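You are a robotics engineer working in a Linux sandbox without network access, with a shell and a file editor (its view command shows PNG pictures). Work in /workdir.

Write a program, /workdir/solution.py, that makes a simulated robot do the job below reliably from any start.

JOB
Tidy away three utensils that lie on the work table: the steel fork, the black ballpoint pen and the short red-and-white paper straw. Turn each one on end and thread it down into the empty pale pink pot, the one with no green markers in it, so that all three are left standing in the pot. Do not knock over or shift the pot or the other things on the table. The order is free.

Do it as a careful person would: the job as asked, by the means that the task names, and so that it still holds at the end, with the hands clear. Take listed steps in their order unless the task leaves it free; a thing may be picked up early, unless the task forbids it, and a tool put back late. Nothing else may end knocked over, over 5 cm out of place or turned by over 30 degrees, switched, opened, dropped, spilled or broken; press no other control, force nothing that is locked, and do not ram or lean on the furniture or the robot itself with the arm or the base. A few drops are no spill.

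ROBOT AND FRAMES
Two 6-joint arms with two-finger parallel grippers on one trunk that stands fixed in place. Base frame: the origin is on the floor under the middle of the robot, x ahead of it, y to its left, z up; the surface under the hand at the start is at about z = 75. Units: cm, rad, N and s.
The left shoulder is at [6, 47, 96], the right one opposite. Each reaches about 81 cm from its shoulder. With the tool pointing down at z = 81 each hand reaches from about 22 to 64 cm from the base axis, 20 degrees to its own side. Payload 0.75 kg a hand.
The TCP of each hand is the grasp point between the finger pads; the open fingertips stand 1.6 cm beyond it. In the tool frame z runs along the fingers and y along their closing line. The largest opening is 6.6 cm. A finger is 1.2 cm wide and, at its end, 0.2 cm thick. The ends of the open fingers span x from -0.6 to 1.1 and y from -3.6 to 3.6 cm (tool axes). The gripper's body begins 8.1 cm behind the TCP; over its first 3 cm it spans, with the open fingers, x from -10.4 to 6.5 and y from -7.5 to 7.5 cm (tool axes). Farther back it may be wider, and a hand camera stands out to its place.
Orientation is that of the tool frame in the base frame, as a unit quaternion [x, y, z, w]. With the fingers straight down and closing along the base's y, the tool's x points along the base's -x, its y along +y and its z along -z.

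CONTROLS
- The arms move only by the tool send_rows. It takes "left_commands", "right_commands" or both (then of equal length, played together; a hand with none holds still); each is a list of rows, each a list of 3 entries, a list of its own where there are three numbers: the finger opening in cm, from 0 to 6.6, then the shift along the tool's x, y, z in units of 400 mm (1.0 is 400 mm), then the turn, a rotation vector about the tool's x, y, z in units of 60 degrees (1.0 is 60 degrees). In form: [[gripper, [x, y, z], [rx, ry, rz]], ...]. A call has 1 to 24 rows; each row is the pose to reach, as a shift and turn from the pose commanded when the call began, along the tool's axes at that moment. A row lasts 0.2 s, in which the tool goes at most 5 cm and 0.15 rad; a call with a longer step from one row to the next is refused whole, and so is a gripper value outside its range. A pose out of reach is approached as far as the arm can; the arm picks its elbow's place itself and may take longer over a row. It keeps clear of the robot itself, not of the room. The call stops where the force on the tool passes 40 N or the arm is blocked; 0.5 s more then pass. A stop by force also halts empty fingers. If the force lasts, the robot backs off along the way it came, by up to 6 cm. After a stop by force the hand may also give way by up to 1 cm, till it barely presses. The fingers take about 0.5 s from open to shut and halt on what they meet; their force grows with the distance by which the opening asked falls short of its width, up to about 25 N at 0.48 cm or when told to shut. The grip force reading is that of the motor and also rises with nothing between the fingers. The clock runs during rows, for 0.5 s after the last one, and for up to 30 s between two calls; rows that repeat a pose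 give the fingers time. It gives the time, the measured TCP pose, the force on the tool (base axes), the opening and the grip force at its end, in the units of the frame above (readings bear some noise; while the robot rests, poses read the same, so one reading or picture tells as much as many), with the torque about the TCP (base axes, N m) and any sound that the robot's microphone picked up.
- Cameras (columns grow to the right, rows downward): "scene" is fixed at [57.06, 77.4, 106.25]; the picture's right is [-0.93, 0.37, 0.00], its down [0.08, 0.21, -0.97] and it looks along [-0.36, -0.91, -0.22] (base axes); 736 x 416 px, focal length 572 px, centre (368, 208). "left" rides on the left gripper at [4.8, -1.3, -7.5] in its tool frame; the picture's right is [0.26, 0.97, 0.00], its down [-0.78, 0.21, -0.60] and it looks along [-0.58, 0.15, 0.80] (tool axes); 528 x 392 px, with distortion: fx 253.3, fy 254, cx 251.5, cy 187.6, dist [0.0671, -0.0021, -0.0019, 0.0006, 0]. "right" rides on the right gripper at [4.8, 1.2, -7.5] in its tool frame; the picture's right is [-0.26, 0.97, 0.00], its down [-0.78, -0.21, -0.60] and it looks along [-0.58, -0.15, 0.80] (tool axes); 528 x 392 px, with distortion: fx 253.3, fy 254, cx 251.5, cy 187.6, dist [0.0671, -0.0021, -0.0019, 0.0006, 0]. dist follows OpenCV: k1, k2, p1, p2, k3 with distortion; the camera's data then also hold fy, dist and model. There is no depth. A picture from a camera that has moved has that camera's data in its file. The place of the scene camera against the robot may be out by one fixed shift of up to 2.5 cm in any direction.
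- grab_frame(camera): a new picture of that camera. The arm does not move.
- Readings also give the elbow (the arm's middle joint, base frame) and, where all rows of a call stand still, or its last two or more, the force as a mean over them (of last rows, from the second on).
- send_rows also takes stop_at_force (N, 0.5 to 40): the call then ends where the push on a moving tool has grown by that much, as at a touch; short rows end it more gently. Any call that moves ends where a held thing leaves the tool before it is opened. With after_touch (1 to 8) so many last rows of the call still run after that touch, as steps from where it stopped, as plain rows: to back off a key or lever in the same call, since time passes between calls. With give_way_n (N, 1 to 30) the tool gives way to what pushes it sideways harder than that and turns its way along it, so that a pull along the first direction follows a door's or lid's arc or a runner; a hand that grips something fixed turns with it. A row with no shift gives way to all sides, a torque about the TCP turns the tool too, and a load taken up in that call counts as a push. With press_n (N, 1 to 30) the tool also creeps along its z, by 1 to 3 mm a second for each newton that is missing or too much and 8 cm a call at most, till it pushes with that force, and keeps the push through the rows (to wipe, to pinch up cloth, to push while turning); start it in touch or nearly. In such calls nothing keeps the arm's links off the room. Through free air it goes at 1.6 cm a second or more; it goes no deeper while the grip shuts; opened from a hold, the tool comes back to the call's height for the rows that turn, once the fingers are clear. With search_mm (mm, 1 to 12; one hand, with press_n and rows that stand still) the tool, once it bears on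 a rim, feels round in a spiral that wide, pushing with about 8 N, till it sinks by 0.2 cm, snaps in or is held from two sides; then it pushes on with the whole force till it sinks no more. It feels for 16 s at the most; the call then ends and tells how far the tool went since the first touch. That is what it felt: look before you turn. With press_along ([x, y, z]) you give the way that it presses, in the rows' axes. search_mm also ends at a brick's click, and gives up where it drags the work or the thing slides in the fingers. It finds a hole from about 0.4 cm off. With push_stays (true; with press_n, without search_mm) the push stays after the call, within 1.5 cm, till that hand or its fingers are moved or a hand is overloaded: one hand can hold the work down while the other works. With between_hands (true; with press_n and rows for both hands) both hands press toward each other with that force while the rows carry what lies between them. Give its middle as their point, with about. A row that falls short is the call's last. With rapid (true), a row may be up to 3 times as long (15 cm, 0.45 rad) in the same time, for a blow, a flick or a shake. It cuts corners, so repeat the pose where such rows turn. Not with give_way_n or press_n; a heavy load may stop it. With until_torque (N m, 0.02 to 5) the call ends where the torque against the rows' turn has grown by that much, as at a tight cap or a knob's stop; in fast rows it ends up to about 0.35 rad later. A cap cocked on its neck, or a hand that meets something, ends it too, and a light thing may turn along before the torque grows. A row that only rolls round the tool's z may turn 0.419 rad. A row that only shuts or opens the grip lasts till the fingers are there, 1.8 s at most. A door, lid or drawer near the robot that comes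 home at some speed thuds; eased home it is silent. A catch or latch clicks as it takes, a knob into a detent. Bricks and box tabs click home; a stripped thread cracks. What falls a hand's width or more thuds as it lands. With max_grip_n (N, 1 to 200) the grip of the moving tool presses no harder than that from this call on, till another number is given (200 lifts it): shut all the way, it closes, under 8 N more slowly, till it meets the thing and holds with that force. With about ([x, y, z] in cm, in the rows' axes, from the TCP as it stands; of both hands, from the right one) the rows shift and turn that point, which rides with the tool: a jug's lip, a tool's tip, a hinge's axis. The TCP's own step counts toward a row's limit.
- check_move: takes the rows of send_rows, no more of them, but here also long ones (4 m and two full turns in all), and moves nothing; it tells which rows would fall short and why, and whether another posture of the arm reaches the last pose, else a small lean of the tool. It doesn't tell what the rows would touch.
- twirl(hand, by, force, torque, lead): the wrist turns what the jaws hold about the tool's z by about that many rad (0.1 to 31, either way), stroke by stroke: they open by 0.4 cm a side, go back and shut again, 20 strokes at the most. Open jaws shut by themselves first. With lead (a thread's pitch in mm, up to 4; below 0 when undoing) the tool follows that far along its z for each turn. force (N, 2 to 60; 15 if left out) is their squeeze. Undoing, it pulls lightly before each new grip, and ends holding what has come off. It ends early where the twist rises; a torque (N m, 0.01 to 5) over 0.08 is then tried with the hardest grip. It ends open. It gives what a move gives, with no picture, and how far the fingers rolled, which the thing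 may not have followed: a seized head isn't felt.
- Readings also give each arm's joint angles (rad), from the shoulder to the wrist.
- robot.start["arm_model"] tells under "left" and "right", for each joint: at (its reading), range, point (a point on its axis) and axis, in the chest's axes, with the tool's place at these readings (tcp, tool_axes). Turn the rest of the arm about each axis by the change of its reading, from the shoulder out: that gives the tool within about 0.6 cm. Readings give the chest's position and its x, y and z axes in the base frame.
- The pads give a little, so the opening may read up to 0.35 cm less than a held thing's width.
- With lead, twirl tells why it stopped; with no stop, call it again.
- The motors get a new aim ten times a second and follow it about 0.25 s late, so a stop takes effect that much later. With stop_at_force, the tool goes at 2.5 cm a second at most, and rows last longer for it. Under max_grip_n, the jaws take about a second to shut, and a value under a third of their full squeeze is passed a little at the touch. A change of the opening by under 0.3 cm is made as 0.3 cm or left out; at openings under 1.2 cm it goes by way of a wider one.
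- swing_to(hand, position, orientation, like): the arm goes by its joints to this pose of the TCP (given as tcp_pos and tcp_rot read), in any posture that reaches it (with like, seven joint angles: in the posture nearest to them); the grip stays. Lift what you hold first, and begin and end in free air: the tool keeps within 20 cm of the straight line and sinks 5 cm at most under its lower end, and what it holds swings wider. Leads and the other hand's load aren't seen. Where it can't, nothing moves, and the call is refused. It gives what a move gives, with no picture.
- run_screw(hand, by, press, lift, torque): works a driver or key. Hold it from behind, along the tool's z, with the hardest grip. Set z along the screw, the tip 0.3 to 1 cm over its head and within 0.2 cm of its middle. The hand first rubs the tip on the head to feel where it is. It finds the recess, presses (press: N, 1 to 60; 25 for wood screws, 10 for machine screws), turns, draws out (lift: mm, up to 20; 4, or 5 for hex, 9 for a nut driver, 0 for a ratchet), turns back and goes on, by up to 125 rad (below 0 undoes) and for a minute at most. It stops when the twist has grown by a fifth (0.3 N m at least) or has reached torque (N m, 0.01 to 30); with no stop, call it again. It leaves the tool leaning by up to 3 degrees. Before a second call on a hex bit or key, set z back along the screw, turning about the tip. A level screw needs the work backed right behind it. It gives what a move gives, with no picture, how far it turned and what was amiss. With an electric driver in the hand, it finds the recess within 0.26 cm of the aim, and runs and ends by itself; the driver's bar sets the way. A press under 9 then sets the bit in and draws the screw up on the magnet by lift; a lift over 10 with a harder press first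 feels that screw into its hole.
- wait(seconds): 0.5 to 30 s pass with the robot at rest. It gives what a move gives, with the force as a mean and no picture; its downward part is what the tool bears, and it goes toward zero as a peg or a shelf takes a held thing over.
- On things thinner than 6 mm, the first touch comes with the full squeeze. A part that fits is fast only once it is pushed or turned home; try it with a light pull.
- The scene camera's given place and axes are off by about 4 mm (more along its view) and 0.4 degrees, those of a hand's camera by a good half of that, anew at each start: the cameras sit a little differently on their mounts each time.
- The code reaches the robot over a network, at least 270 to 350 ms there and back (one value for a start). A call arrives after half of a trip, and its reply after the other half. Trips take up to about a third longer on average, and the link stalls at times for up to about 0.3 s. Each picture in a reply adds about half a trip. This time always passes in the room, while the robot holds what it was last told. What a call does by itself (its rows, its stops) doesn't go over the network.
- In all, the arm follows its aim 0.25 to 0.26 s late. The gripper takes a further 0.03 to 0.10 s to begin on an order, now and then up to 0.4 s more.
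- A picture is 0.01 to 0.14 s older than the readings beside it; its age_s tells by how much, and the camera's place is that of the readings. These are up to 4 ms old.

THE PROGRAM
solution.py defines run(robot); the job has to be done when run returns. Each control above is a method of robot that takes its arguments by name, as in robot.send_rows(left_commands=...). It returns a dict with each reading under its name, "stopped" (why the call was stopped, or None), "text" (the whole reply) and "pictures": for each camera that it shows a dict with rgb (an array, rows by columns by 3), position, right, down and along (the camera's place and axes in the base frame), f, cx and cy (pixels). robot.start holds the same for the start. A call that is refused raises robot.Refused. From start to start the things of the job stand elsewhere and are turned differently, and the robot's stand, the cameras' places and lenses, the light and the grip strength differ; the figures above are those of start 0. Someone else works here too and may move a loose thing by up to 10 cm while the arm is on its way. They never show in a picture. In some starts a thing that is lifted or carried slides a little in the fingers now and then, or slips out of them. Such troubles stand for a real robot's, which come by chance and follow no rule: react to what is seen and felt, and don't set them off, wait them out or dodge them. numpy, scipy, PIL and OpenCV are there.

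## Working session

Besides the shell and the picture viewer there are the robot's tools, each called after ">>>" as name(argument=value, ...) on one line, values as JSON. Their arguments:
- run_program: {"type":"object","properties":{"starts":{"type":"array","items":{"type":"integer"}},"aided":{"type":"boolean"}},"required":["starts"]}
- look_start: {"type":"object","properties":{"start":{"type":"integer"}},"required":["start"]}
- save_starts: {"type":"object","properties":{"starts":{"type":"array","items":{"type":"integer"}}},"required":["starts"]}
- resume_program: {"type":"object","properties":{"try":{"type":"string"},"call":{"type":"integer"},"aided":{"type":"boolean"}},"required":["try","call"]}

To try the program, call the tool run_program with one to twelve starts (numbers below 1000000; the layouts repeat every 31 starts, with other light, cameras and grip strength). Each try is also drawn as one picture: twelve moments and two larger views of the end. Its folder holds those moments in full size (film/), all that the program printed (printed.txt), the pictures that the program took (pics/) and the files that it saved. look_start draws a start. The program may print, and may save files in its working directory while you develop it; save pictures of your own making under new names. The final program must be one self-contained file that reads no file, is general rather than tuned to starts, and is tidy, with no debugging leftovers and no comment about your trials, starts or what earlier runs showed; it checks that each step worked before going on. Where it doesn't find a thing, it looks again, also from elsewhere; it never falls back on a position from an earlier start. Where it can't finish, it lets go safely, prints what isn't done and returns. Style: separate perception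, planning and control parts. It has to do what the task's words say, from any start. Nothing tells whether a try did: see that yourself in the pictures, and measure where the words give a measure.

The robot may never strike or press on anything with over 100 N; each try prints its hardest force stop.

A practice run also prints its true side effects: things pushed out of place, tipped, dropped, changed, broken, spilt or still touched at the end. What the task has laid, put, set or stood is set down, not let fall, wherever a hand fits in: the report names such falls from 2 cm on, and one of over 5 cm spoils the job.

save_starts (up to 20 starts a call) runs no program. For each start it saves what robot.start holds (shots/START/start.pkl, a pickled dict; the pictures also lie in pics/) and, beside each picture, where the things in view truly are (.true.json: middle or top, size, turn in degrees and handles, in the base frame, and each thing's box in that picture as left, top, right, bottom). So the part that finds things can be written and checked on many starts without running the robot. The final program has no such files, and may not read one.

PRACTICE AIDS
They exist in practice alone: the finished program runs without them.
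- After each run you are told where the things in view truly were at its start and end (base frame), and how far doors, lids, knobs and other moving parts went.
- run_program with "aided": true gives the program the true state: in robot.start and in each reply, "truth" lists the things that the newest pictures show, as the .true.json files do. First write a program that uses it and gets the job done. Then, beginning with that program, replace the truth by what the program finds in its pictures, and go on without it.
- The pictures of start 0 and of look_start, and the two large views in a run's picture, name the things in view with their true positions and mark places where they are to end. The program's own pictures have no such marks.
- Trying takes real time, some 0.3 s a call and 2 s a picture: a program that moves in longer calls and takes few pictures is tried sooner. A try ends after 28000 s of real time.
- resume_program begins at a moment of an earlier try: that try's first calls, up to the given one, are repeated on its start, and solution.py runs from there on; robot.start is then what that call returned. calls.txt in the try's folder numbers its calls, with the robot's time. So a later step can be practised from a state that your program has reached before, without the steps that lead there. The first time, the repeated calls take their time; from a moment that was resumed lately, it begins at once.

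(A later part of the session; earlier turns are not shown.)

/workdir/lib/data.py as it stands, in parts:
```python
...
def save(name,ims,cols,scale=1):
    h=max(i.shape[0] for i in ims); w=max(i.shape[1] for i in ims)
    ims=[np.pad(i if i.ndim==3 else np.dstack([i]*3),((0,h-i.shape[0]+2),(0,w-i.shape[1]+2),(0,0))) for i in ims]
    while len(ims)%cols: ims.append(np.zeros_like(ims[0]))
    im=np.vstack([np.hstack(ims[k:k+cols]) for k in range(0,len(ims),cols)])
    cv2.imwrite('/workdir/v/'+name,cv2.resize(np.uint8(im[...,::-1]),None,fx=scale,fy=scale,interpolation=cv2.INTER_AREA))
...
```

View /tmp/ends.png

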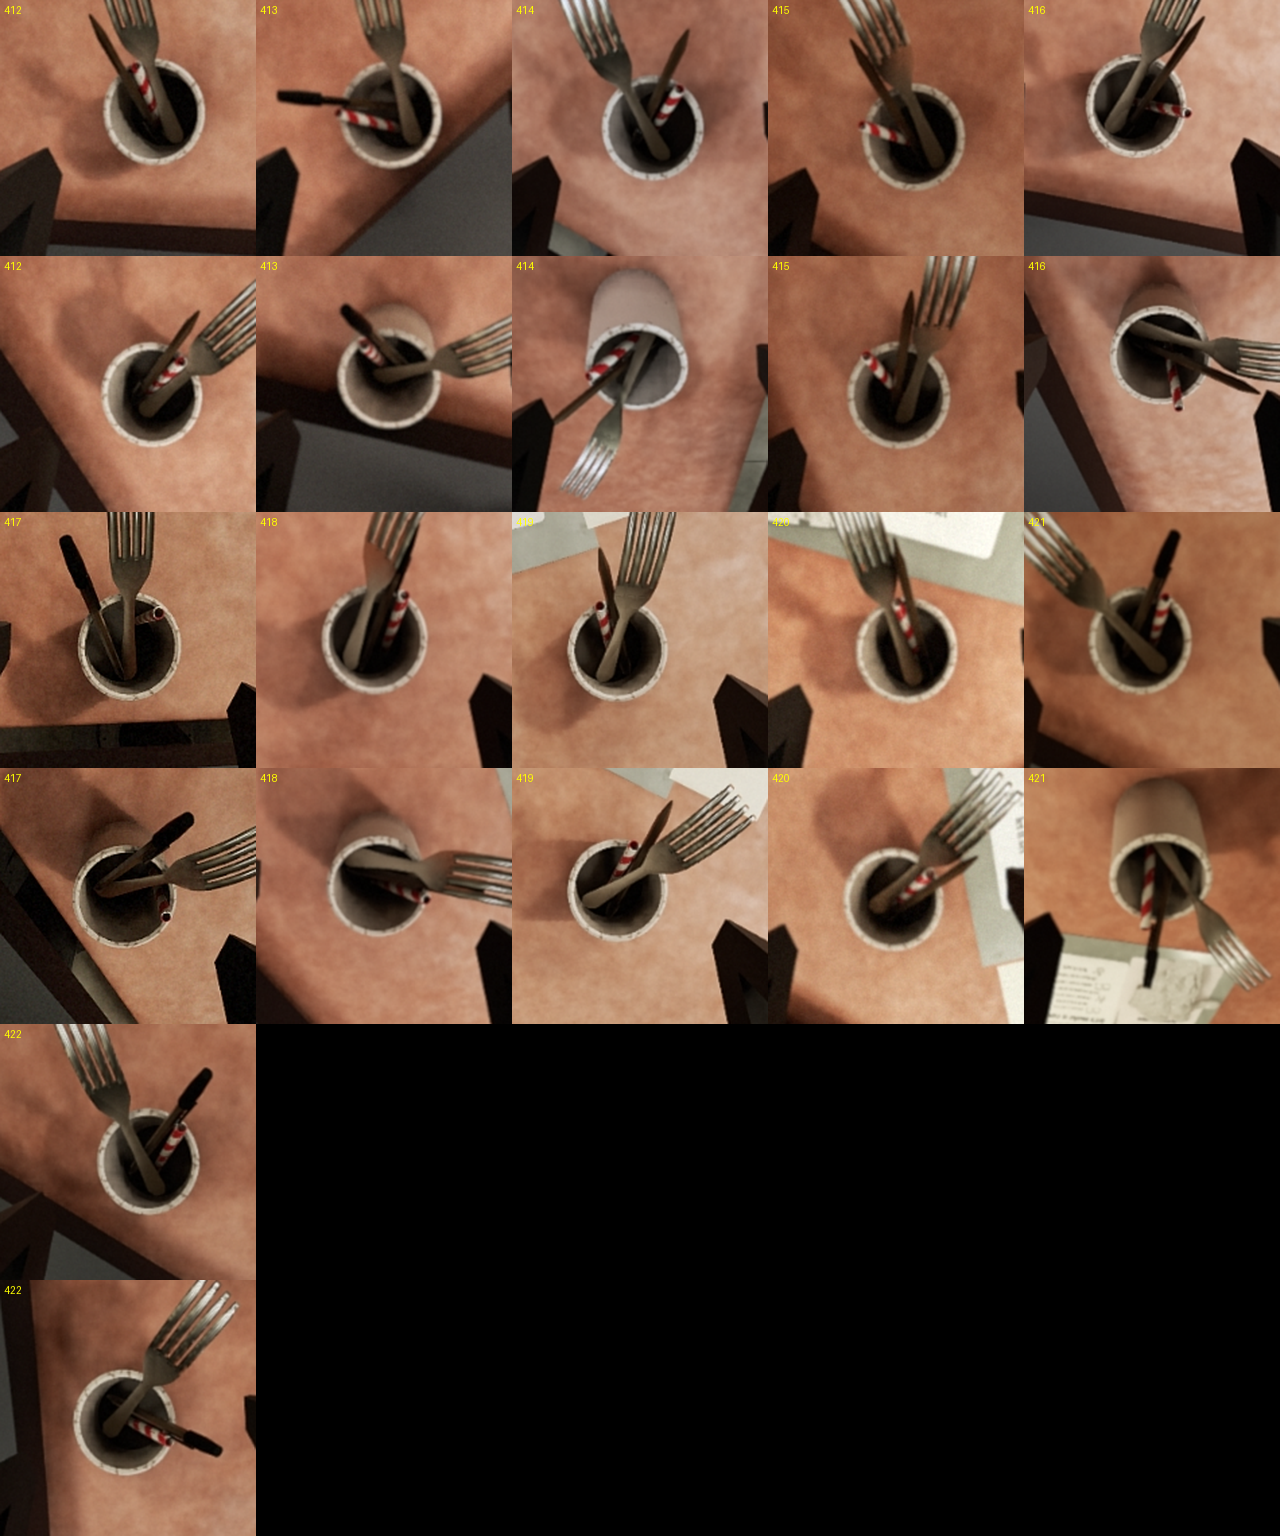

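View /workdir/runs/047_start413/film.png

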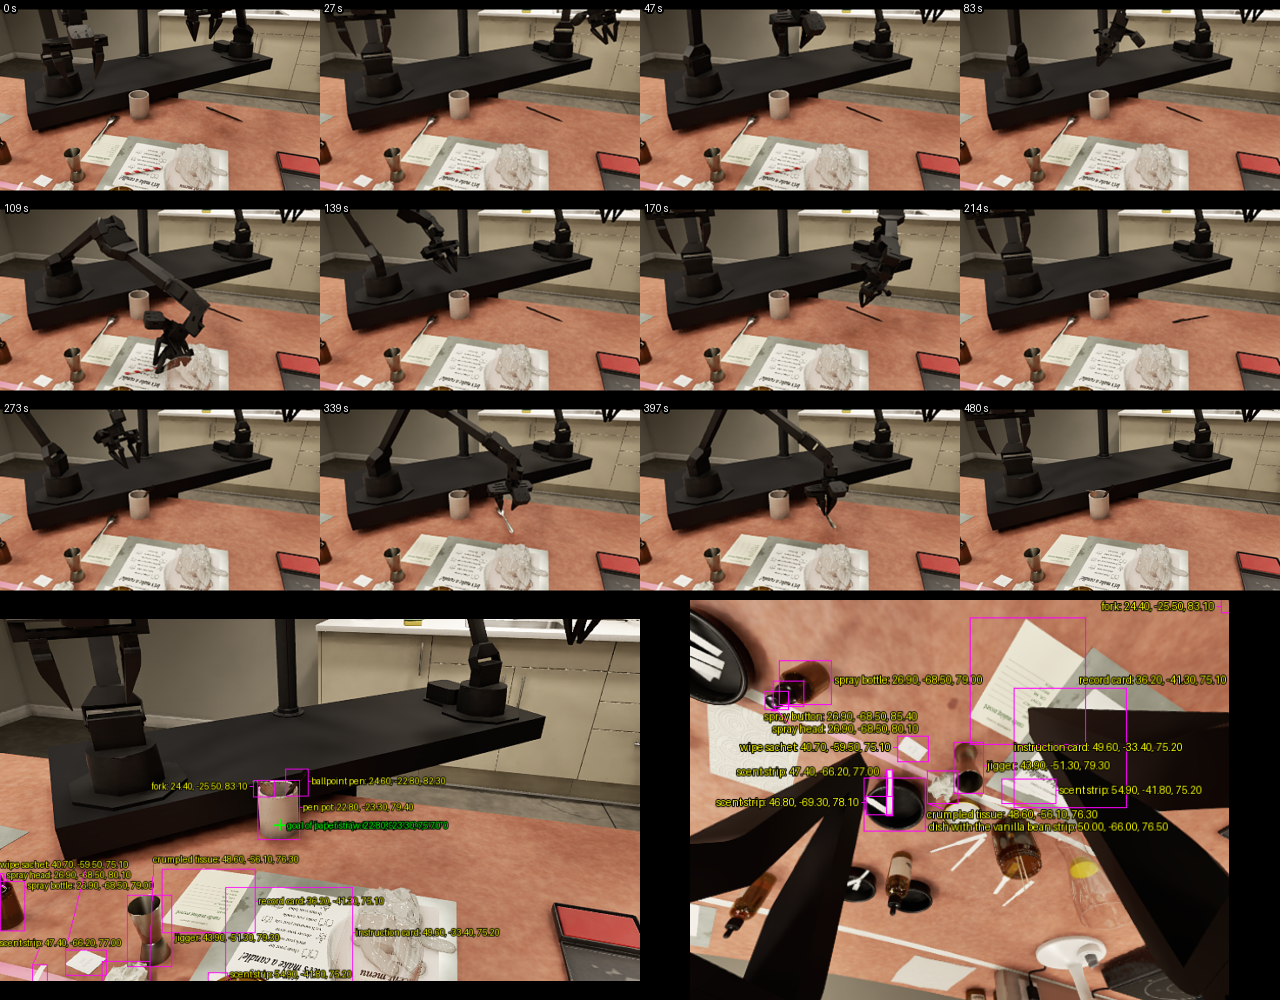

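>>> run_program(starts=[423,424,425,426,427,428,429,430,431,432])

```text
start 423: the program ran to its end; ended at 300 s after 155 calls; force stops 0; side effects: none; picture: runs/048_start423/film.png
truly, at the start (base frame, cm): fork middle [50.1, -3.5, 75.8], turned 0.0 degrees; pot top [44.6, 11.9, 75.7], turned -7.0 degrees; ballpoint pen middle [27.8, 27.7, 75.4], turned 172.0 degrees; paper straw middle [59.9, 14.6, 75.6], turned 170.0 degrees; pen pot middle [44.6, 11.9, 79.4], turned -7.0 degrees; used glove middle [59.1, 29.8, 76.4]; scent menu middle [62.0, 29.7, 75.1], turned -88.0 degrees; metal sheet middle [63.3, 22.4, 75.0], turned -89.0 degrees; record card middle [59.8, 1.4, 75.1], turned -88.0 degrees; instruction card middle [63.5, 16.3, 75.2], turned -90.0 degrees; scent menu middle [64.0, 17.0, 75.1], turned -91.0 degrees; ink pad middle [56.0, 57.5, 75.8], turned -90.0 degrees
truly, at the end (base frame, cm): fork middle [46.6, 12.1, 83.4], turned 174.0 degrees; pot top [44.6, 11.9, 75.7], turned -7.0 degrees; ballpoint pen middle [46.3, 12.1, 82.3], turned -154.0 degrees; paper straw middle [45.9, 11.0, 80.5], turned 12.0 degrees; rubber stamp middle [49.5, 68.5, 78.9], turned -90.0 degrees; ink pad middle [56.0, 57.5, 75.8], turned -90.0 degrees; dial middle [52.0, 77.5, 79.8], turned to 0.0 degrees (shut 0.0, open 355.0)
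truly, parts that move: dial turns from 0 (shut) to 355 (open) degrees: 0 at the start, 0 to 0 on the way, 0 at the end; spray button slides from 0 (shut) to 4 (open) mm: -0 at the start, -0 to -0 on the way, -0 at the end
All three stand in the pot.

start 424: the program ran to its end; ended at 540 s after 294 calls; force stops 0; side effects: none; picture: runs/048_start424/film.png
truly, at the start (base frame, cm): fork middle [45.1, -8.5, 75.8], turned 0.0 degrees; pot top [27.5, 6.8, 75.7], turned -180.0 degrees; ballpoint pen middle [32.8, 21.5, 75.4], turned 20.0 degrees; paper straw middle [62.3, 14.3, 75.6], turned -159.0 degrees; pen pot middle [27.5, 6.8, 79.4], turned -180.0 degrees; used glove middle [54.1, 24.8, 76.4]; scent menu middle [57.0, 24.7, 75.1], turned -88.0 degrees; metal sheet middle [58.3, 17.4, 75.0], turned -89.0 degrees; record card middle [54.8, -3.6, 75.1], turned -88.0 degrees; instruction card middle [58.5, 11.3, 75.2], turned -90.0 degrees; scent menu middle [59.0, 12.0, 75.1], turned -91.0 degrees; jigger middle [67.3, -5.3, 79.3], turned -90.0 degrees; scent strip middle [68.2, 9.1, 75.2], turned 95.0 degrees; mixing glass middle [74.1, 24.6, 83.2], turned -90.0 degrees; ink pad middle [51.0, 52.5, 75.8], turned -90.0 degrees; spray button middle [67.5, -29.4, 85.4], slid to -0.0 (shut 0.0, open 0.4)
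truly, at the end (base frame, cm): fork middle [29.4, 8.6, 82.9], turned -144.0 degrees; pot top [27.5, 6.8, 75.7], turned -179.0 degrees; ballpoint pen middle [29.3, 7.1, 82.4], turned 39.0 degrees; paper straw middle [63.0, 13.0, 75.4], turned -163.0 degrees
truly, parts that move: spray button slides from 0 (shut) to 4 (open) mm: -0 at the start, -0 to -0 on the way, -0 at the end; dial turns from 0 (shut) to 355 (open) degrees: 0 at the start, 0 to 0 on the way, 0 at the end
straw: the fingers missed it
straw: the left arm was stopped: stopped in row 6 (left hand): the held thing left the tool; the commanded pose is now the measured one
straw: the left arm was stopped: stopped in row 6 (left hand): the held thing left the tool; the commanded pose is now the measured one
straw: the left arm was stopped: stopped in row 5 (left hand): the held thing left the tool; the commanded pose is now the measured one
straw: the left arm was stopped: stopped in row 6 (left hand): the held thing left the tool; the commanded pose is now the measured one
straw: the left arm was stopped: stopped in row 5 (left hand): the held thing left the tool; the commanded pose is now the measured one
straw: the left arm was stopped: stopped in row 6 (left hand): the held thing left the tool; the commanded pose is now the measured one
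straw: the left arm was stopped: stopped in row 6 (left hand): the held thing left the tool; the commanded pose is now the measured one
straw: the left arm was stopped: stopped in row 6 (left hand): the held thing left the tool; the commanded pose is now the measured one
straw: the left arm was stopped: stopped in row 6 (left hand): the held thing left the tool; the commanded pose is now the measured one
Not seen standing in the pot: straw.

start 425: the program ran to its end; ended at 287 s after 129 calls; force stops 0; side effects: none; picture: runs/048_start425/film.png
truly, at the start (base frame, cm): fork middle [45.1, -8.5, 75.8], turned 0.0 degrees; pot top [37.4, 11.2, 75.7], turned -112.0 degrees; ballpoint pen middle [27.3, 30.7, 75.4], turned -10.0 degrees; paper straw middle [62.5, 12.1, 75.6], turned 133.0 degrees; pen pot middle [37.4, 11.2, 79.4], turned -112.0 degrees; record card middle [54.8, -3.6, 75.1], turned -88.0 degrees; used glove middle [54.1, 24.8, 76.4]; instruction card middle [58.5, 11.3, 75.2], turned -90.0 degrees; scent menu middle [57.0, 24.7, 75.1], turned -88.0 degrees; scent menu middle [59.0, 12.0, 75.1], turned -91.0 degrees; ink pad middle [51.0, 52.5, 75.8], turned -90.0 degrees; jigger middle [67.3, -5.3, 79.3], turned -90.0 degrees; metal sheet middle [58.3, 17.4, 75.0], turned -89.0 degrees; rubber stamp middle [44.5, 63.5, 78.9], turned -90.0 degrees; scent strip middle [68.2, 9.1, 75.2], turned 95.0 degrees; mixing glass middle [74.1, 24.6, 83.2], turned -90.0 degrees
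truly, at the end (base frame, cm): fork middle [38.1, 13.7, 82.9], turned -95.0 degrees; pot top [37.4, 11.2, 75.7], turned -111.0 degrees; ballpoint pen middle [37.2, 9.4, 82.3], turned -76.0 degrees; paper straw middle [38.1, 9.7, 80.3], turned 18.0 degrees
truly, parts that move: dial turns from 0 (shut) to 355 (open) degrees: 0 at the start, 0 to 0 on the way, 0 at the end; spray button slides from 0 (shut) to 4 (open) mm: -0 at the start, -0 to -0 on the way, -0 at the end
All three stand in the pot.

start 426: the program ran to its end; ended at 296 s after 133 calls; force stops 0; side effects: none; picture: runs/048_start426/film.png
truly, at the start (base frame, cm): fork middle [45.1, -8.5, 75.8], turned 0.0 degrees; pot top [27.6, 2.0, 75.7], turned 123.0 degrees; ballpoint pen middle [28.9, 22.4, 75.4], turned 110.0 degrees; paper straw middle [61.2, 15.0, 75.6], turned 168.0 degrees; pen pot middle [27.6, 2.0, 79.4], turned 123.0 degrees; used glove middle [54.1, 24.8, 76.4]; scent menu middle [57.0, 24.7, 75.1], turned -88.0 degrees; metal sheet middle [58.3, 17.4, 75.0], turned -89.0 degrees; record card middle [54.8, -3.6, 75.1], turned -88.0 degrees; instruction card middle [58.5, 11.3, 75.2], turned -90.0 degrees; scent menu middle [59.0, 12.0, 75.1], turned -91.0 degrees; ink pad middle [51.0, 52.5, 75.8], turned -90.0 degrees; jigger middle [67.3, -5.2, 79.3], turned -90.0 degrees; spray button middle [67.5, -29.4, 85.4], slid to -0.0 (shut 0.0, open 0.4); mixing glass middle [74.1, 24.6, 83.2], turned -90.0 degrees; scent strip middle [68.2, 9.1, 75.2], turned 95.0 degrees
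truly, at the end (base frame, cm): fork middle [30.1, 2.9, 82.9], turned -169.0 degrees; pot top [27.6, 2.0, 75.7], turned 122.0 degrees; ballpoint pen middle [29.2, 0.7, 82.5], turned 178.0 degrees; paper straw middle [28.9, 1.6, 80.5], turned 4.0 degrees; rubber stamp middle [44.5, 63.5, 78.9], turned -90.0 degrees; ink pad middle [51.0, 52.5, 75.8], turned -90.0 degrees; dial middle [47.0, 72.5, 79.8], turned to 0.0 degrees (shut 0.0, open 355.0); kitchen timer middle [47.0, 72.5, 76.7], turned -90.0 degrees; gift card middle [56.0, 64.5, 75.0], turned -86.0 degrees
truly, parts that move: spray button slides from 0 (shut) to 4 (open) mm: -0 at the start, -0 to -0 on the way, -0 at the end; dial turns from 0 (shut) to 355 (open) degrees: 0 at the start, 0 to 0 on the way, 0 at the end
All three stand in the pot.

start 427: the program ran to its end; ended at 280 s after 131 calls; force stops 0; side effects: none; picture: runs/048_start427/film.png
truly, at the start (base frame, cm): fork middle [45.1, -13.5, 75.8], turned 0.0 degrees; pot top [28.3, -4.7, 75.7], turned -62.0 degrees; ballpoint pen middle [34.2, 20.0, 75.4], turned 96.0 degrees; paper straw middle [61.9, 7.6, 75.6], turned 126.0 degrees; pen pot middle [28.3, -4.7, 79.4], turned -62.0 degrees; record card middle [54.8, -8.6, 75.1], turned -88.0 degrees; spray button middle [67.5, -34.4, 85.4], slid to -0.0 (shut 0.0, open 0.4); jigger middle [67.3, -10.3, 79.3], turned -90.0 degrees; spray head middle [67.5, -34.4, 80.1], turned -50.0 degrees; used glove middle [54.1, 19.8, 76.4]; instruction card middle [58.5, 6.3, 75.2], turned -90.0 degrees; spray bottle middle [67.5, -34.4, 79.0], turned -50.0 degrees; scent menu middle [59.0, 7.0, 75.1], turned -91.0 degrees; scent menu middle [57.0, 19.7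, 75.1], turned -88.0 degrees; wipe sachet middle [70.9, -18.3, 75.1], turned 172.0 degrees; metal sheet middle [58.3, 12.4, 75.0], turned -89.0 degrees
truly, at the end (base frame, cm): fork middle [30.9, -4.6, 82.9], turned 177.0 degrees; pot top [28.3, -4.7, 75.7], turned -62.0 degrees; ballpoint pen middle [29.7, -6.1, 82.4], turned 170.0 degrees; paper straw middle [29.0, -5.4, 80.3], turned -5.0 degrees; ink pad middle [51.0, 47.5, 75.8], turned -90.0 degrees
truly, parts that move: spray button slides from 0 (shut) to 4 (open) mm: -0 at the start, -0 to -0 on the way, -0 at the end; dial turns from 0 (shut) to 355 (open) degrees: 0 at the start, 0 to 0 on the way, 0 at the end; kitchen scale tare button slides from 0 (shut) to 2 (open) mm: -0 at the start, -0 to -0 on the way, -0 at the end
All three stand in the pot.

start 428: the program ran to its end; ended at 270 s after 130 calls; force stops 0; side effects: none; picture: runs/048_start428/film.png
truly, at the start (base frame, cm): fork middle [45.1, -13.5, 75.8], turned 0.0 degrees; pot top [33.4, -2.3, 75.7], turned 28.0 degrees; ballpoint pen middle [28.4, 26.9, 75.4], turned 9.0 degrees; paper straw middle [57.6, 5.1, 75.6], turned -134.0 degrees; pen pot middle [33.4, -2.3, 79.4], turned 28.0 degrees; used glove middle [54.1, 19.8, 76.4]; record card middle [54.8, -8.6, 75.1], turned -88.0 degrees; scent menu middle [57.0, 19.7, 75.1], turned -88.0 degrees; metal sheet middle [58.3, 12.4, 75.0], turned -89.0 degrees; instruction card middle [58.5, 6.3, 75.2], turned -90.0 degrees; scent menu middle [59.0, 7.0, 75.1], turned -91.0 degrees
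truly, at the end (base frame, cm): fork middle [35.9, -1.7, 83.0], turned 179.0 degrees; pot top [33.4, -2.3, 75.7], turned 28.0 degrees; ballpoint pen middle [35.0, -3.2, 82.3], turned -4.0 degrees; paper straw middle [34.5, -2.5, 80.4], turned -1.0 degrees; rubber stamp middle [44.5, 58.5, 78.9], turned -90.0 degrees; dial middle [47.0, 67.5, 79.8], turned to 0.0 degrees (shut 0.0, open 355.0); ink pad middle [51.0, 47.5, 75.8], turned -90.0 degrees; kitchen timer middle [47.0, 67.5, 76.7], turned -90.0 degrees; gift card middle [56.0, 59.5, 75.0], turned -86.0 degrees
truly, parts that move: dial turns from 0 (shut) to 355 (open) degrees: 0 at the start, 0 to 0 on the way, 0 at the end; spray button slides from 0 (shut) to 4 (open) mm: -0 at the start, -0 to -0 on the way, -0 at the end
All three stand in the pot.

start 429: the program ran to its end; ended at 275 s after 133 calls; force stops 0; side effects: none; picture: runs/048_start429/film.png
truly, at the start (base frame, cm): fork middle [45.1, -8.5, 75.8], turned 0.0 degrees; pot top [22.7, 15.2, 75.7], turned -75.0 degrees; ballpoint pen middle [37.8, 28.1, 75.4], turned -171.0 degrees; paper straw middle [58.6, 13.4, 75.6], turned 17.0 degrees; pen pot middle [22.7, 15.2, 79.4], turned -75.0 degrees; record card middle [54.8, -3.6, 75.1], turned -88.0 degrees; used glove middle [54.1, 24.8, 76.4]; scent menu middle [57.0, 24.7, 75.1], turned -88.0 degrees; instruction card middle [58.5, 11.3, 75.2], turned -90.0 degrees; ink pad middle [51.0, 52.5, 75.8], turned -90.0 degrees; scent menu middle [59.0, 12.0, 75.1], turned -91.0 degrees; jigger middle [67.3, -5.3, 79.3], turned -90.0 degrees; metal sheet middle [58.3, 17.4, 75.0], turned -89.0 degrees; rubber stamp middle [44.5, 63.5, 78.9], turned -90.0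 degrees; spray button middle [67.5, -29.4, 85.4], slid to -0.0 (shut 0.0, open 0.4); scent strip middle [68.2, 9.1, 75.2], turned 95.0 degrees
truly, at the end (base frame, cm): fork middle [21.9, 17.6, 82.9], turned -74.0 degrees; pot top [22.7, 15.2, 75.7], turned -75.0 degrees; ballpoint pen middle [24.4, 16.3, 82.4], turned -3.0 degrees; paper straw middle [23.4, 13.6, 80.3], turned -165.0 degrees; pen pot middle [22.7, 15.2, 79.4], turned -75.0 degrees
truly, parts that move: spray button slides from 0 (shut) to 4 (open) mm: -0 at the start, -0 to -0 on the way, -0 at the end; dial turns from 0 (shut) to 355 (open) degrees: 0 at the start, 0 to 0 on the way, 0 at the end
All three stand in the pot.

start 430: the program ran to its end; ended at 263 s after 125 calls; force stops 0; side effects: none; picture: runs/048_start430/film.png
truly, at the start (base frame, cm): fork middle [45.1, -8.5, 75.8], turned 0.0 degrees; pot top [34.6, 15.4, 75.7], turned -155.0 degrees; ballpoint pen middle [34.1, 33.6, 75.4], turned 94.0 degrees; paper straw middle [53.5, 12.3, 75.6], turned 87.0 degrees; pen pot middle [34.6, 15.4, 79.4], turned -155.0 degrees; used glove middle [54.1, 24.8, 76.4]; scent menu middle [57.0, 24.7, 75.1], turned -88.0 degrees; metal sheet middle [58.3, 17.4, 75.0], turned -89.0 degrees; record card middle [54.8, -3.6, 75.1], turned -88.0 degrees; instruction card middle [58.5, 11.3, 75.2], turned -90.0 degrees; scent menu middle [59.0, 12.0, 75.1], turned -91.0 degrees; ink pad middle [51.0, 52.5, 75.8], turned -90.0 degrees
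truly, at the end (base frame, cm): fork middle [34.2, 18.0, 82.9], turned -93.0 degrees; pot top [34.6, 15.4, 75.7], turned -155.0 degrees; ballpoint pen middle [36.1, 16.5, 82.4], turned 5.0 degrees; paper straw middle [35.5, 15.6, 80.3], turned 3.0 degrees; rubber stamp middle [44.5, 63.5, 78.9], turned -90.0 degrees; ink pad middle [51.0, 52.5, 75.8], turned -90.0 degrees; dial middle [47.0, 72.5, 79.8], turned to 0.0 degrees (shut 0.0, open 355.0); kitchen timer middle [47.0, 72.5, 76.7], turned -90.0 degrees; gift card middle [56.0, 64.5, 75.0], turned -86.0 degrees; pen pot middle [34.6, 15.4, 79.4], turned -155.0 degrees
truly, parts that move: dial turns from 0 (shut) to 355 (open) degrees: 0 at the start, 0 to 0 on the way, 0 at the end; spray button slides from 0 (shut) to 4 (open) mm: -0 at the start, -0 to -0 on the way, -0 at the end
All three stand in the pot.

start 431: the program ran to its end; ended at 417 s after 210 calls; force stops 2, the hardest at 40 N; side effects: none; picture: runs/048_start431/film.png
truly, at the start (base frame, cm): fork middle [45.1, -8.5, 75.8], turned 0.0 degrees; pot top [26.9, 17.9, 75.7], turned 56.0 degrees; ballpoint pen middle [32.4, 39.4, 75.4], turned 129.0 degrees; paper straw middle [53.9, 10.4, 75.6], turned 73.0 degrees; ink pad middle [51.0, 52.5, 75.8], turned -90.0 degrees; rubber stamp middle [44.5, 63.5, 78.9], turned -90.0 degrees; pen pot middle [26.9, 17.9, 79.4], turned 56.0 degrees; used glove middle [54.1, 24.8, 76.4]; dial middle [47.0, 72.5, 79.8], turned to 0.0 degrees (shut 0.0, open 355.0); scent menu middle [57.0, 24.7, 75.1], turned -88.0 degrees; gift card middle [56.0, 64.5, 75.0], turned -86.0 degrees; kitchen timer middle [47.0, 72.5, 76.7], turned -90.0 degrees; record card middle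 [54.8, -3.6, 75.1], turned -88.0 degrees; metal sheet middle [58.3, 17.4, 75.0], turned -89.0 degrees; putty lump middle [73.4, 44.5, 75.8], turned -34.0 degrees; portion cup middle [74.3, 43.5, 76.3], turned -90.0 degrees
truly, at the end (base frame, cm): fork middle [26.1, 20.3, 82.9], turned -75.0 degrees; pot top [26.9, 17.9, 75.7], turned 56.0 degrees; ballpoint pen middle [28.6, 18.8, 82.4], turned 175.0 degrees; paper straw middle [28.7, 17.4, 80.7], turned -3.0 degrees; rubber stamp middle [44.5, 63.5, 78.9], turned -90.0 degrees; ink pad middle [51.0, 52.5, 75.8], turned -90.0 degrees; dial middle [47.0, 72.5, 79.8], turned to 0.0 degrees (shut 0.0, open 355.0); kitchen timer middle [47.0, 72.5, 76.7], turned -90.0 degrees; pen pot middle [26.9, 17.9, 79.4], turned 56.0 degrees; gift card middle [56.0, 64.5, 75.0], turned -86.0 degrees
truly, parts that move: dial turns from 0 (shut) to 355 (open) degrees: 0 at the start, 0 to 0 on the way, 0 at the end; spray button slides from 0 (shut) to 4 (open) mm: -0 at the start, -0 to -0 on the way, -0 at the end
fork: the right arm was stopped: stopped in row 5 (right hand): the force on the tool passed its limit at 40 N (the readings are from after the stop); the commanded pose is now the measured one
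fork: the right arm was stopped: stopped in row 4 (right hand): the force on the tool passed its limit at 40 N (the readings are from after the stop); the commanded pose is now the measured one
All three stand in the pot.

start 432: the program ran to its end; ended at 272 s after 127 calls; force stops 0; side effects: none; picture: runs/048_start432/film.png
truly, at the start (base frame, cm): fork middle [45.1, -8.5, 75.8], turned 0.0 degrees; pot top [38.5, 4.8, 75.7], turned 178.0 degrees; ballpoint pen middle [32.7, 26.4, 75.4], turned -158.0 degrees; paper straw middle [58.1, 15.5, 75.6], turned 175.0 degrees; pen pot middle [38.5, 4.8, 79.4], turned 178.0 degrees; record card middle [54.8, -3.6, 75.1], turned -88.0 degrees; used glove middle [54.1, 24.8, 76.4]; scent menu middle [57.0, 24.7, 75.1], turned -88.0 degrees; metal sheet middle [58.3, 17.4, 75.0], turned -89.0 degrees; jigger middle [67.3, -5.3, 79.3], turned -90.0 degrees; instruction card middle [58.5, 11.3, 75.2], turned -90.0 degrees; scent menu middle [59.0, 12.0, 75.1], turned -91.0 degrees; spray button middle [67.5, -29.4, 85.4], slid to -0.0 (shut 0.0, open 0.4); spray head middle [67.5, -29.4, 80.1], turned -50.0 degrees; ink pad middle [51.0, 52.5, 75.8], turned -90.0 degrees; spray bottle middle [67.5, -29.4, 79.0], turned -50.0 degrees
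truly, at the end (base frame, cm): fork middle [40.8, 6.2, 83.0], turned -161.0 degrees; pot top [38.5, 4.8, 75.7], turned 178.0 degrees; ballpoint pen middle [40.2, 3.7, 82.4], turned -178.0 degrees; paper straw middle [40.3, 4.8, 80.6], turned 38.0 degrees; metal sheet middle [57.9, -63.8, 75.1], turned -93.0 degrees; candle jar middle [63.9, -55.1, 79.8], turned -20.0 degrees
truly, parts that move: spray button slides from 0 (shut) to 4 (open) mm: -0 at the start, -0 to -0 on the way, -0 at the end; dial turns from 0 (shut) to 355 (open) degrees: 0 at the start, 0 to 0 on the way, 0 at the end
All three stand in the pot.
```

View /workdir/runs/048_start424/film.png

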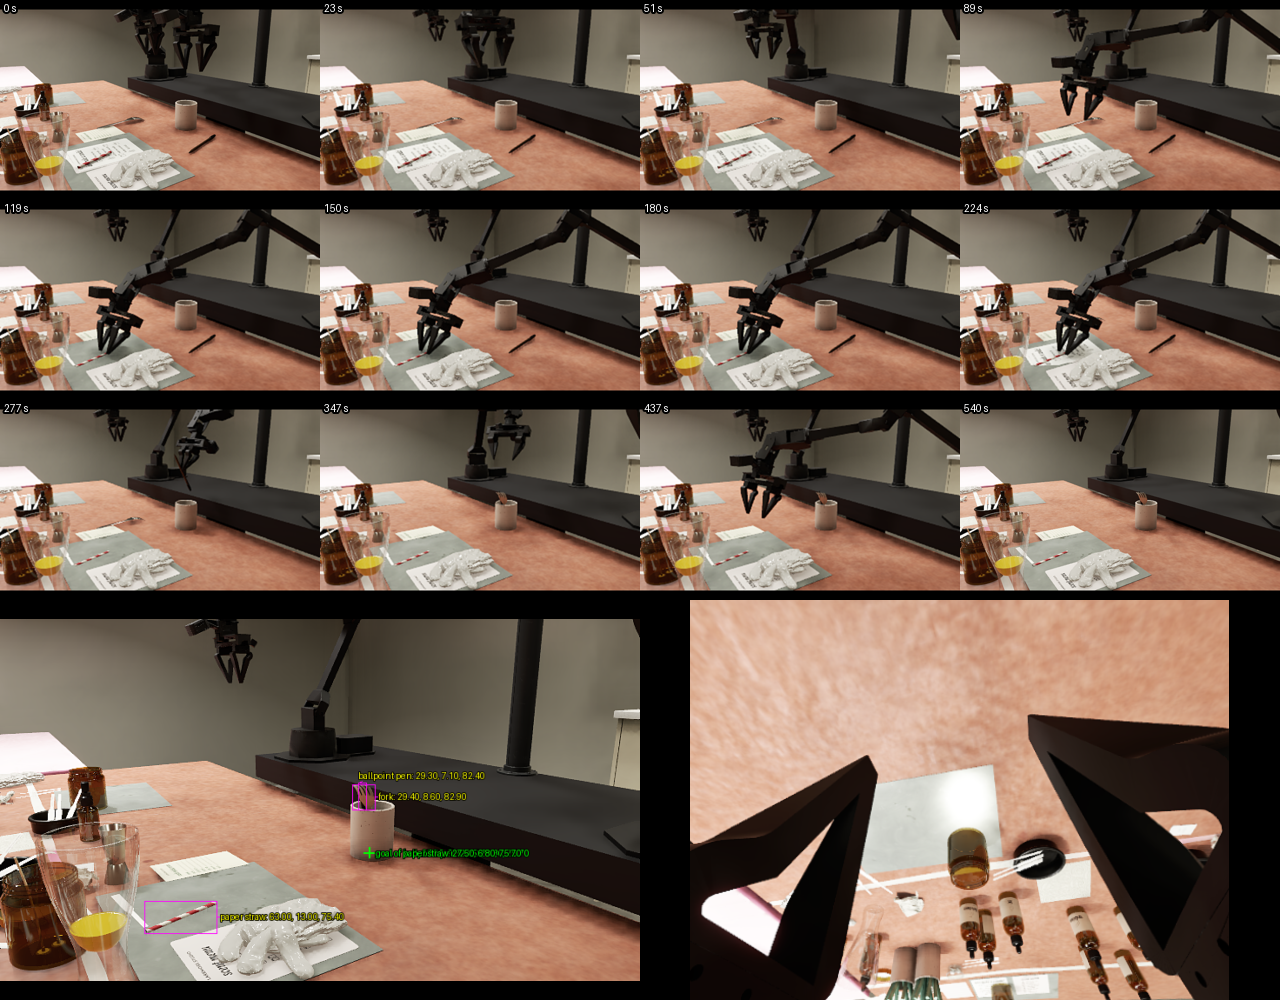

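```bash
cd /workdir && ls src exp lib keep; wc -l src/*; cat build.sh; cat exp/dev.py; ls runs/048_start424/pics | grep png | tr '\n' ' '; sed -n 30,120p runs/048_start424/calls.txt | cut -c1-100 | tr '\n' ';'
```

```text
exp:
cant.py
dev.py
drops.py
drops2.py
e1.py
e2.py
e3.py
e4.py
e5.py
fork.py
fork2.py
fork3.py
fork4.py
rim.py
truth.py
watch.py

keep:
edge_surveys.pkl
groups.pkl
inspect.pkl
notes_011_start62.txt
notes_011_start63.txt
notes_011_start64.txt
notes_011_start65.txt
notes_011_start66.txt
notes_011_start67.txt
notes_011_start68.txt
notes_011_start69.txt
notes_011_start70.txt
notes_011_start71.txt
notes_011_start72.txt
notes_011_start73.txt
postures.pkl
potviews.pkl
scenes.pkl
v1
v2
v3
v4
v5
v6

lib:
ba_test.py
base.py
data.py
ed.py
ends.py
fit_fr.py
fit_off.py
fric.py
fric2.py
plan2.py
plan3.py
plan_test.py
scenes.py
summ.py
t1.py
t10.py
t11.py
t12.py
t13.py
t14.py
t15.py
t16.py
t17.py
t18.py
t19.py
t2.py
t20.py
t21.py
t22.py
t23.py
t24.py
t25.py
t26.py
t27.py
t28.py
t3.py
t30.py
t31.py
t32.py
t33.py
t34.py
t35.py
t36.py
t37.py
t38.py
t39.py
t4.py
t40.py
t41.py
t42.py
t43.py
t44.py
t45.py
t46.py
t47.py
t48.py
t49.py
t5.py
t50.py
t51.py
t52.py
t53.py
t54.py
t55.py
t56.py
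t6.py
t7.py
t8.py
t9.py

src:
a_head.py
b_map.py
c_find.py
d_plan.py
e_control.py
f_job.py
  294 src/a_head.py
  310 src/b_map.py
  328 src/c_find.py
  365 src/d_plan.py
  191 src/e_control.py
  346 src/f_job.py
 1834 total
#!/bin/sh
cd /workdir; cat src/a_head.py src/b_map.py src/c_find.py src/d_plan.py src/e_control.py src/f_job.py $* > solution.py; python -c "import solution"; rm -f notes.txt; wc -l solution.py


# ---- development harness ----
import pickle, time
np.set_printoptions(suppress=True, linewidth=200, precision=2)
LIMIT=[520]; LOG=[]; NOTES=open('notes.txt','w'); SPY=[None]
TRUE_NAMES={'straw':'paper straw','pen':'ballpoint pen','fork':'fork'}
def note(*a):
    print('%3d'%SPY[0].n,*a,file=NOTES,flush=True)
class Spy:
    def __init__(s,robot): s.robot=robot; s.start=robot.start; s.Refused=robot.Refused; s.truth={}; s.when={}; s.n=0; SPY[0]=s; s.see(robot.start); s.last=None
    def see(s,r):
        for t in r.get('truth') or []:
            if True:
                old=s.truth.get(t['name'])
                s.truth[t['name']]=t; s.when[t['name']]=s.n
                if t['name'] not in ('fork','ballpoint pen','paper straw','pen pot','instruction card','record card','used glove','jigger'): continue
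                if old and t['name'] not in TRUE_NAMES.values() and 'centre' in t and np.linalg.norm(np.subtract(old['centre'],t['centre']))>0.25: note('MOVED',t['name'],old['centre'],t['centre'])
                if old and t['name'] in TRUE_NAMES.values() and max(old['centre'][2],t['centre'][2])<77 and np.linalg.norm(np.subtract(old['centre'],t['centre']))>1.0: note('MOVED',t['name'],old['centre'],t['centre'],old.get('yaw'),t.get('yaw'))
    def __getattr__(s,name):
        def call(**kw):
            r=getattr(s.robot,name)(**kw); s.n+=1; s.see(r); s.last=r
            if name=='grab_frame':
                pic=dict(r['pictures'][kw['camera']])
                LOG.append(dict(n=s.n,cam=kw['camera'],pic=pic,truth=dict(s.truth),when=dict(s.when),gap=getattr(s,'gaps',{}).get(kw['camera'],6.6)))
            elif 'left_finger_gap' in r: s.gaps={k:r[k+'_finger_gap'] for k in SIDES}
            if s.n>LIMIT[0]: raise SystemExit('too long')
            if r.get('stopped'): note(name,'STOPPED',r['stopped'])
            if r.get('sound') or 'sound' in r.get('text','').lower(): note(name,'SOUND',[l for l in r['text'].split('\n') if 'sound' in l.lower()])
            return r
        return call
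def brief(t): return t and (t['centre'],t.get('yaw'),t.get('tilt'),t.get('foot_top_z'))
def held(hand,tag):
    s=SPY[0]; cargo=hand.cargo; name=TRUE_NAMES[cargo.kind.name]; t=s.truth.get(name)
    if LOG: LOG[-1].update(tag=tag,kind=cargo.kind.name,cargo=(cargo.foot,cargo.head))
    if t is None or s.when[name]<s.n: note('  ',tag,'gap',hand.gap); return
    rod=cargo.carried_by(hand.pose)
    note('  ',tag,'gap',hand.gap,'true-pred(tool)',hand.pose.R.T@(np.array(t['centre'])-rod.middle),'tilt',t.get('tilt'),'pred %.0f'%math.degrees(math.asin(-rod.footward[2])),'foot z',t['foot_top_z'][0],'pred %.1f'%rod.foot[2])
def wrap_method(cls,name):
    def deco(f):
        old=getattr(cls,name)
        setattr(cls,name,lambda self,*a,**k: f(old,self,*a,**k))
    return deco
@wrap_method(Hand,'picture')
def _(old,self,search=None):
    v=old(self,search); LOG[-1].update(search=search,tool=(v.tool.p,v.tool.R),camera=(v.camera.p,v.camera.R),view=v if search else None)
    if self.cargo: held(self,'carry')
    return v
STEPS=[]
@wrap_method(Hand,'nudge')
def _(old,self,aim,**k):
    tip=lowest_tip(self.read_pose.R); a=self.read_pose.apply(tip); old(self,aim,**k); STEPS.append(self.read_pose.apply(tip)-a)
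@wrap_method(Hand,'touch_down')
def _(old,self,goal,hover):
    STEPS.clear(); r=old(self,goal,hover); tip=lowest_tip(goal.R)
    note('  touch',np.array(STEPS)[:-1,2],'ease' if hover else 'back',STEPS[-1],'F',SPY[0].last[self.side+'_contact_force'],'miss',self.pose.apply(tip)-goal.apply(tip)); return r
@wrap_method(Hand,'grip')
def _(old,self,opening,**k):
    old(self,opening,**k)
    if opening==0: note('  closed',self.gap)
@wrap_method(Hand,'release')
def _(old,self,*opening):
    if SPY[0].truth: self.picture()
    return old(self,*opening)
@wrap_method(Job,'take')
def _(old,self,grasp):
    note('grasp',grasp.cargo.kind.name,grasp.cargo.kind.curl if grasp.cargo.kind==FORK and grasp.cargo.kind is not FORK else '',grasp.side,'lean %.0f cant %.0f skew %.0f cost %.1f'%(math.degrees(math.asin(-grasp.pose.R[2,0])),math.degrees(math.asin(grasp.pose.R[2,1])),math.degrees(math.asin(np.cross(self.scene.lying[grasp.cargo.kind].footward,grasp.cargo.carried_by(grasp.pose).footward)[2])),grasp.cost)); old(self,grasp)
    if SPY[0].truth: self.hands[grasp.side].picture()
@wrap_method(Job,'lay')
def _(old,self,hand,pose): note('lay',pose.p); old(self,hand,pose)
@wrap_method(Job,'aim')
def _(old,self,hand):
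    pose=old(self,hand)
    note('  insert turn %.0f lean %.0f' % (math.degrees(azimuth(pose.R[:, 2])), math.degrees(math.acos(-pose.R[2, 2]))))
    return pose
_fl,_fs,_fp,_pr=find_lying,find_standing,find_pot,presence
def find_lying(kind,views,near=None):
    f=_fl(kind,views,near); t=SPY[0].truth.get(TRUE_NAMES[kind.name]); LOG[-1].update(tag='look',kind=kind.name)
    note('  lying',kind.name if kind in (PEN,STRAW) or kind is FORK else 'up' if kind.curl[1] else 'edge',np.array([x for x,_ in f[:3]]),f[0][1].middle[:2] if f else None,t and t['centre']); return f
def find_standing(kind,sights,quorum):
    f=_fs(kind,sights,quorum); LOG[-1].update(tag='inspect'); note('  standing',kind.name,'%.2f'%f[0],f[1].middle,brief(SPY[0].truth.get(TRUE_NAMES[kind.name]))); return f
_fb=find_bridging
def find_bridging(kind,sights):
    f=_fb(kind,sights); note('  standing','bridge','%.2f'%f[0],f[1].middle,brief(SPY[0].truth.get(TRUE_NAMES[kind.name]))); return f
def find_pot(views,near=None):
    f=_fp(views,near); t=SPY[0].truth.get('pen pot'); note('  pot',np.array([x for x,_ in f]),f[0][1][:2] if f else None,t and t['centre']); return f
def presence(rod,view):
    f=_pr(rod,view); LOG[-1].update(tag='above',kind=rod.kind.name); note('  presence %.2f'%f); return f
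MAIN=[lambda robot: Job(robot).run()]
def run(robot):
    robot=Spy(robot)
    try: MAIN[0](robot)
    finally:
        for e in LOG:
            v=e.pop('view',None)
            if v is not None: e.update(tool=(v.tool.p,v.tool.R),camera=(v.camera.p,v.camera.R))
        start={k:v for k,v in robot.start.items()}
        pickle.dump(LOG,open('log.pkl','wb')); pickle.dump(start,open('start.pkl','wb'))
000_left.png 000_right.png 000_scene.png 008_left.png 010_left.png 013_left.png 015_left.png 018_left.png 020_left.png 024_left.png 028_right.png 030_right.png 033_right.png 036_right.png 038_right.png 041_right.png 045_right.png 049_left.png 052_left.png 055_left.png 069_left.png 072_left.png 091_left.png 094_left.png 111_left.png 116_left.png 136_left.png 142_left.png 162_left.png 168_left.png 184_left.png 191_left.png 194_left.png 197_right.png 202_right.png 214_right.png 223_right.png 226_right.png 230_left.png 233_left.png 251_left.png 254_left.png 273_left.png 277_left.png 294_left.png 298_left.png 317_left.png 320_left.png 30 55.2 s grab_frame;31 58.9 s send_rows;32 59.2 s grab_frame;33 65.3 s send_rows;34 68.5 s send_rows;35 68.8 s grab_frame;36 80.3 s send_rows;37 84.7 s send_rows;38 85.0 s grab_frame;39 89.4 s send_rows;40 89.7 s grab_frame;41 92.2 s send_rows;42 93.5 s send_rows;43 93.8 s grab_frame;44 95.4 s send_rows;45 96.6 s send_rows;46 97.8 s send_rows;47 99.0 s send_rows;48 100.2 s send_rows;49 103.8 s send_rows;50 105.8 s send_rows;51 108.2 s send_rows;52 109.3 s swing_to;53 112.4 s send_rows;54 112.7 s grab_frame;55 115.4 s send_rows;56 116.8 s send_rows;57 117.1 s grab_frame;58 119.0 s send_rows;59 120.3 s send_rows;60 121.5 s send_rows;61 122.8 s send_rows;62 124.0 s send_rows;63 125.2 s send_rows;64 126.4 s send_rows;65 127.8 s send_rows;66 131.4 s send_rows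;67 133.4 s send_rows;68 135.4 s send_rows;69 137.6 s send_rows;70 138.7 s swing_to;71 141.7 s send_rows;72 142.0 s grab_frame;73 144.8 s send_rows;74 146.2 s send_rows;75 146.4 s grab_frame;76 148.4 s send_rows;77 149.6 s send_rows;78 150.8 s send_rows;79 152.0 s send_rows;80 153.2 s send_rows;81 154.4 s send_rows;82 155.6 s send_rows;83 159.0 s send_rows;84 161.3 s send_rows;85 163.3 s send_rows;86 165.5 s send_rows;87 166.6 s swing_to;88 169.6 s send_rows;89 170.0 s grab_frame;90 172.5 s send_rows;91 173.9 s send_rows;92 175.7 s send_rows;93 177.1 s send_rows;94 177.4 s grab_frame;95 180.4 s send_rows;96 181.6 s send_rows;97 182.8 s send_rows;98 184.0 s send_rows;99 185.2 s send_rows;100 186.4 s send_rows;101 187.6 s send_rows;102 188.8 s send_rows;103 190.0 s send_rows;104 191.2 s send_rows;105 194.8 s send_rows;106 196.6 s send_rows;107 198.6 s send_rows;108 200.8 s send_rows;109 201.9 s swing_to;110 204.9 s send_rows;111 205.2 s grab_frame;112 207.7 s send_rows;113 209.2 s send_rows;114 210.4 s send_rows;115 211.8 s send_rows;116 212.0 s grab_frame;117 215.4 s send_rows;118 216.6 s send_rows;119 217.8 s send_rows;120 219.0 s send_rows;
```

```bash
cd /workdir && python - <<'E'
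from PIL import Image, ImageDraw
import glob,os
d='runs/048_start424/'
fs=['052_left','055_left','069_left','072_left','091_left','094_left','111_left','116_left','136_left']
W,H=528,392
im=Image.new('RGB',(W*3,H*3))
for i,f in enumerate(fs):
    a=Image.open(d+'pics/'+f+'.png').convert('RGB'); ImageDraw.Draw(a).text((5,5),f,fill='yellow'); im.paste(a,(i%3*W,i//3*H))
im.save('/tmp/a.png')
print([ (os.path.basename(f),Image.open(f).size) for f in sorted(glob.glob(d+'film/*'))])
E
```

```text
[('00_0s.png', (640, 400)), ('01_23s.png', (640, 400)), ('02_51s.png', (640, 400)), ('03_89s.png', (640, 400)), ('04_119s.png', (640, 400)), ('05_150s.png', (640, 400)), ('06_180s.png', (640, 400)), ('07_224s.png', (640, 400)), ('08_277s.png', (640, 400)), ('09_347s.png', (640, 400)), ('10_437s.png', (640, 400)), ('11_540s.png', (640, 400))]
```

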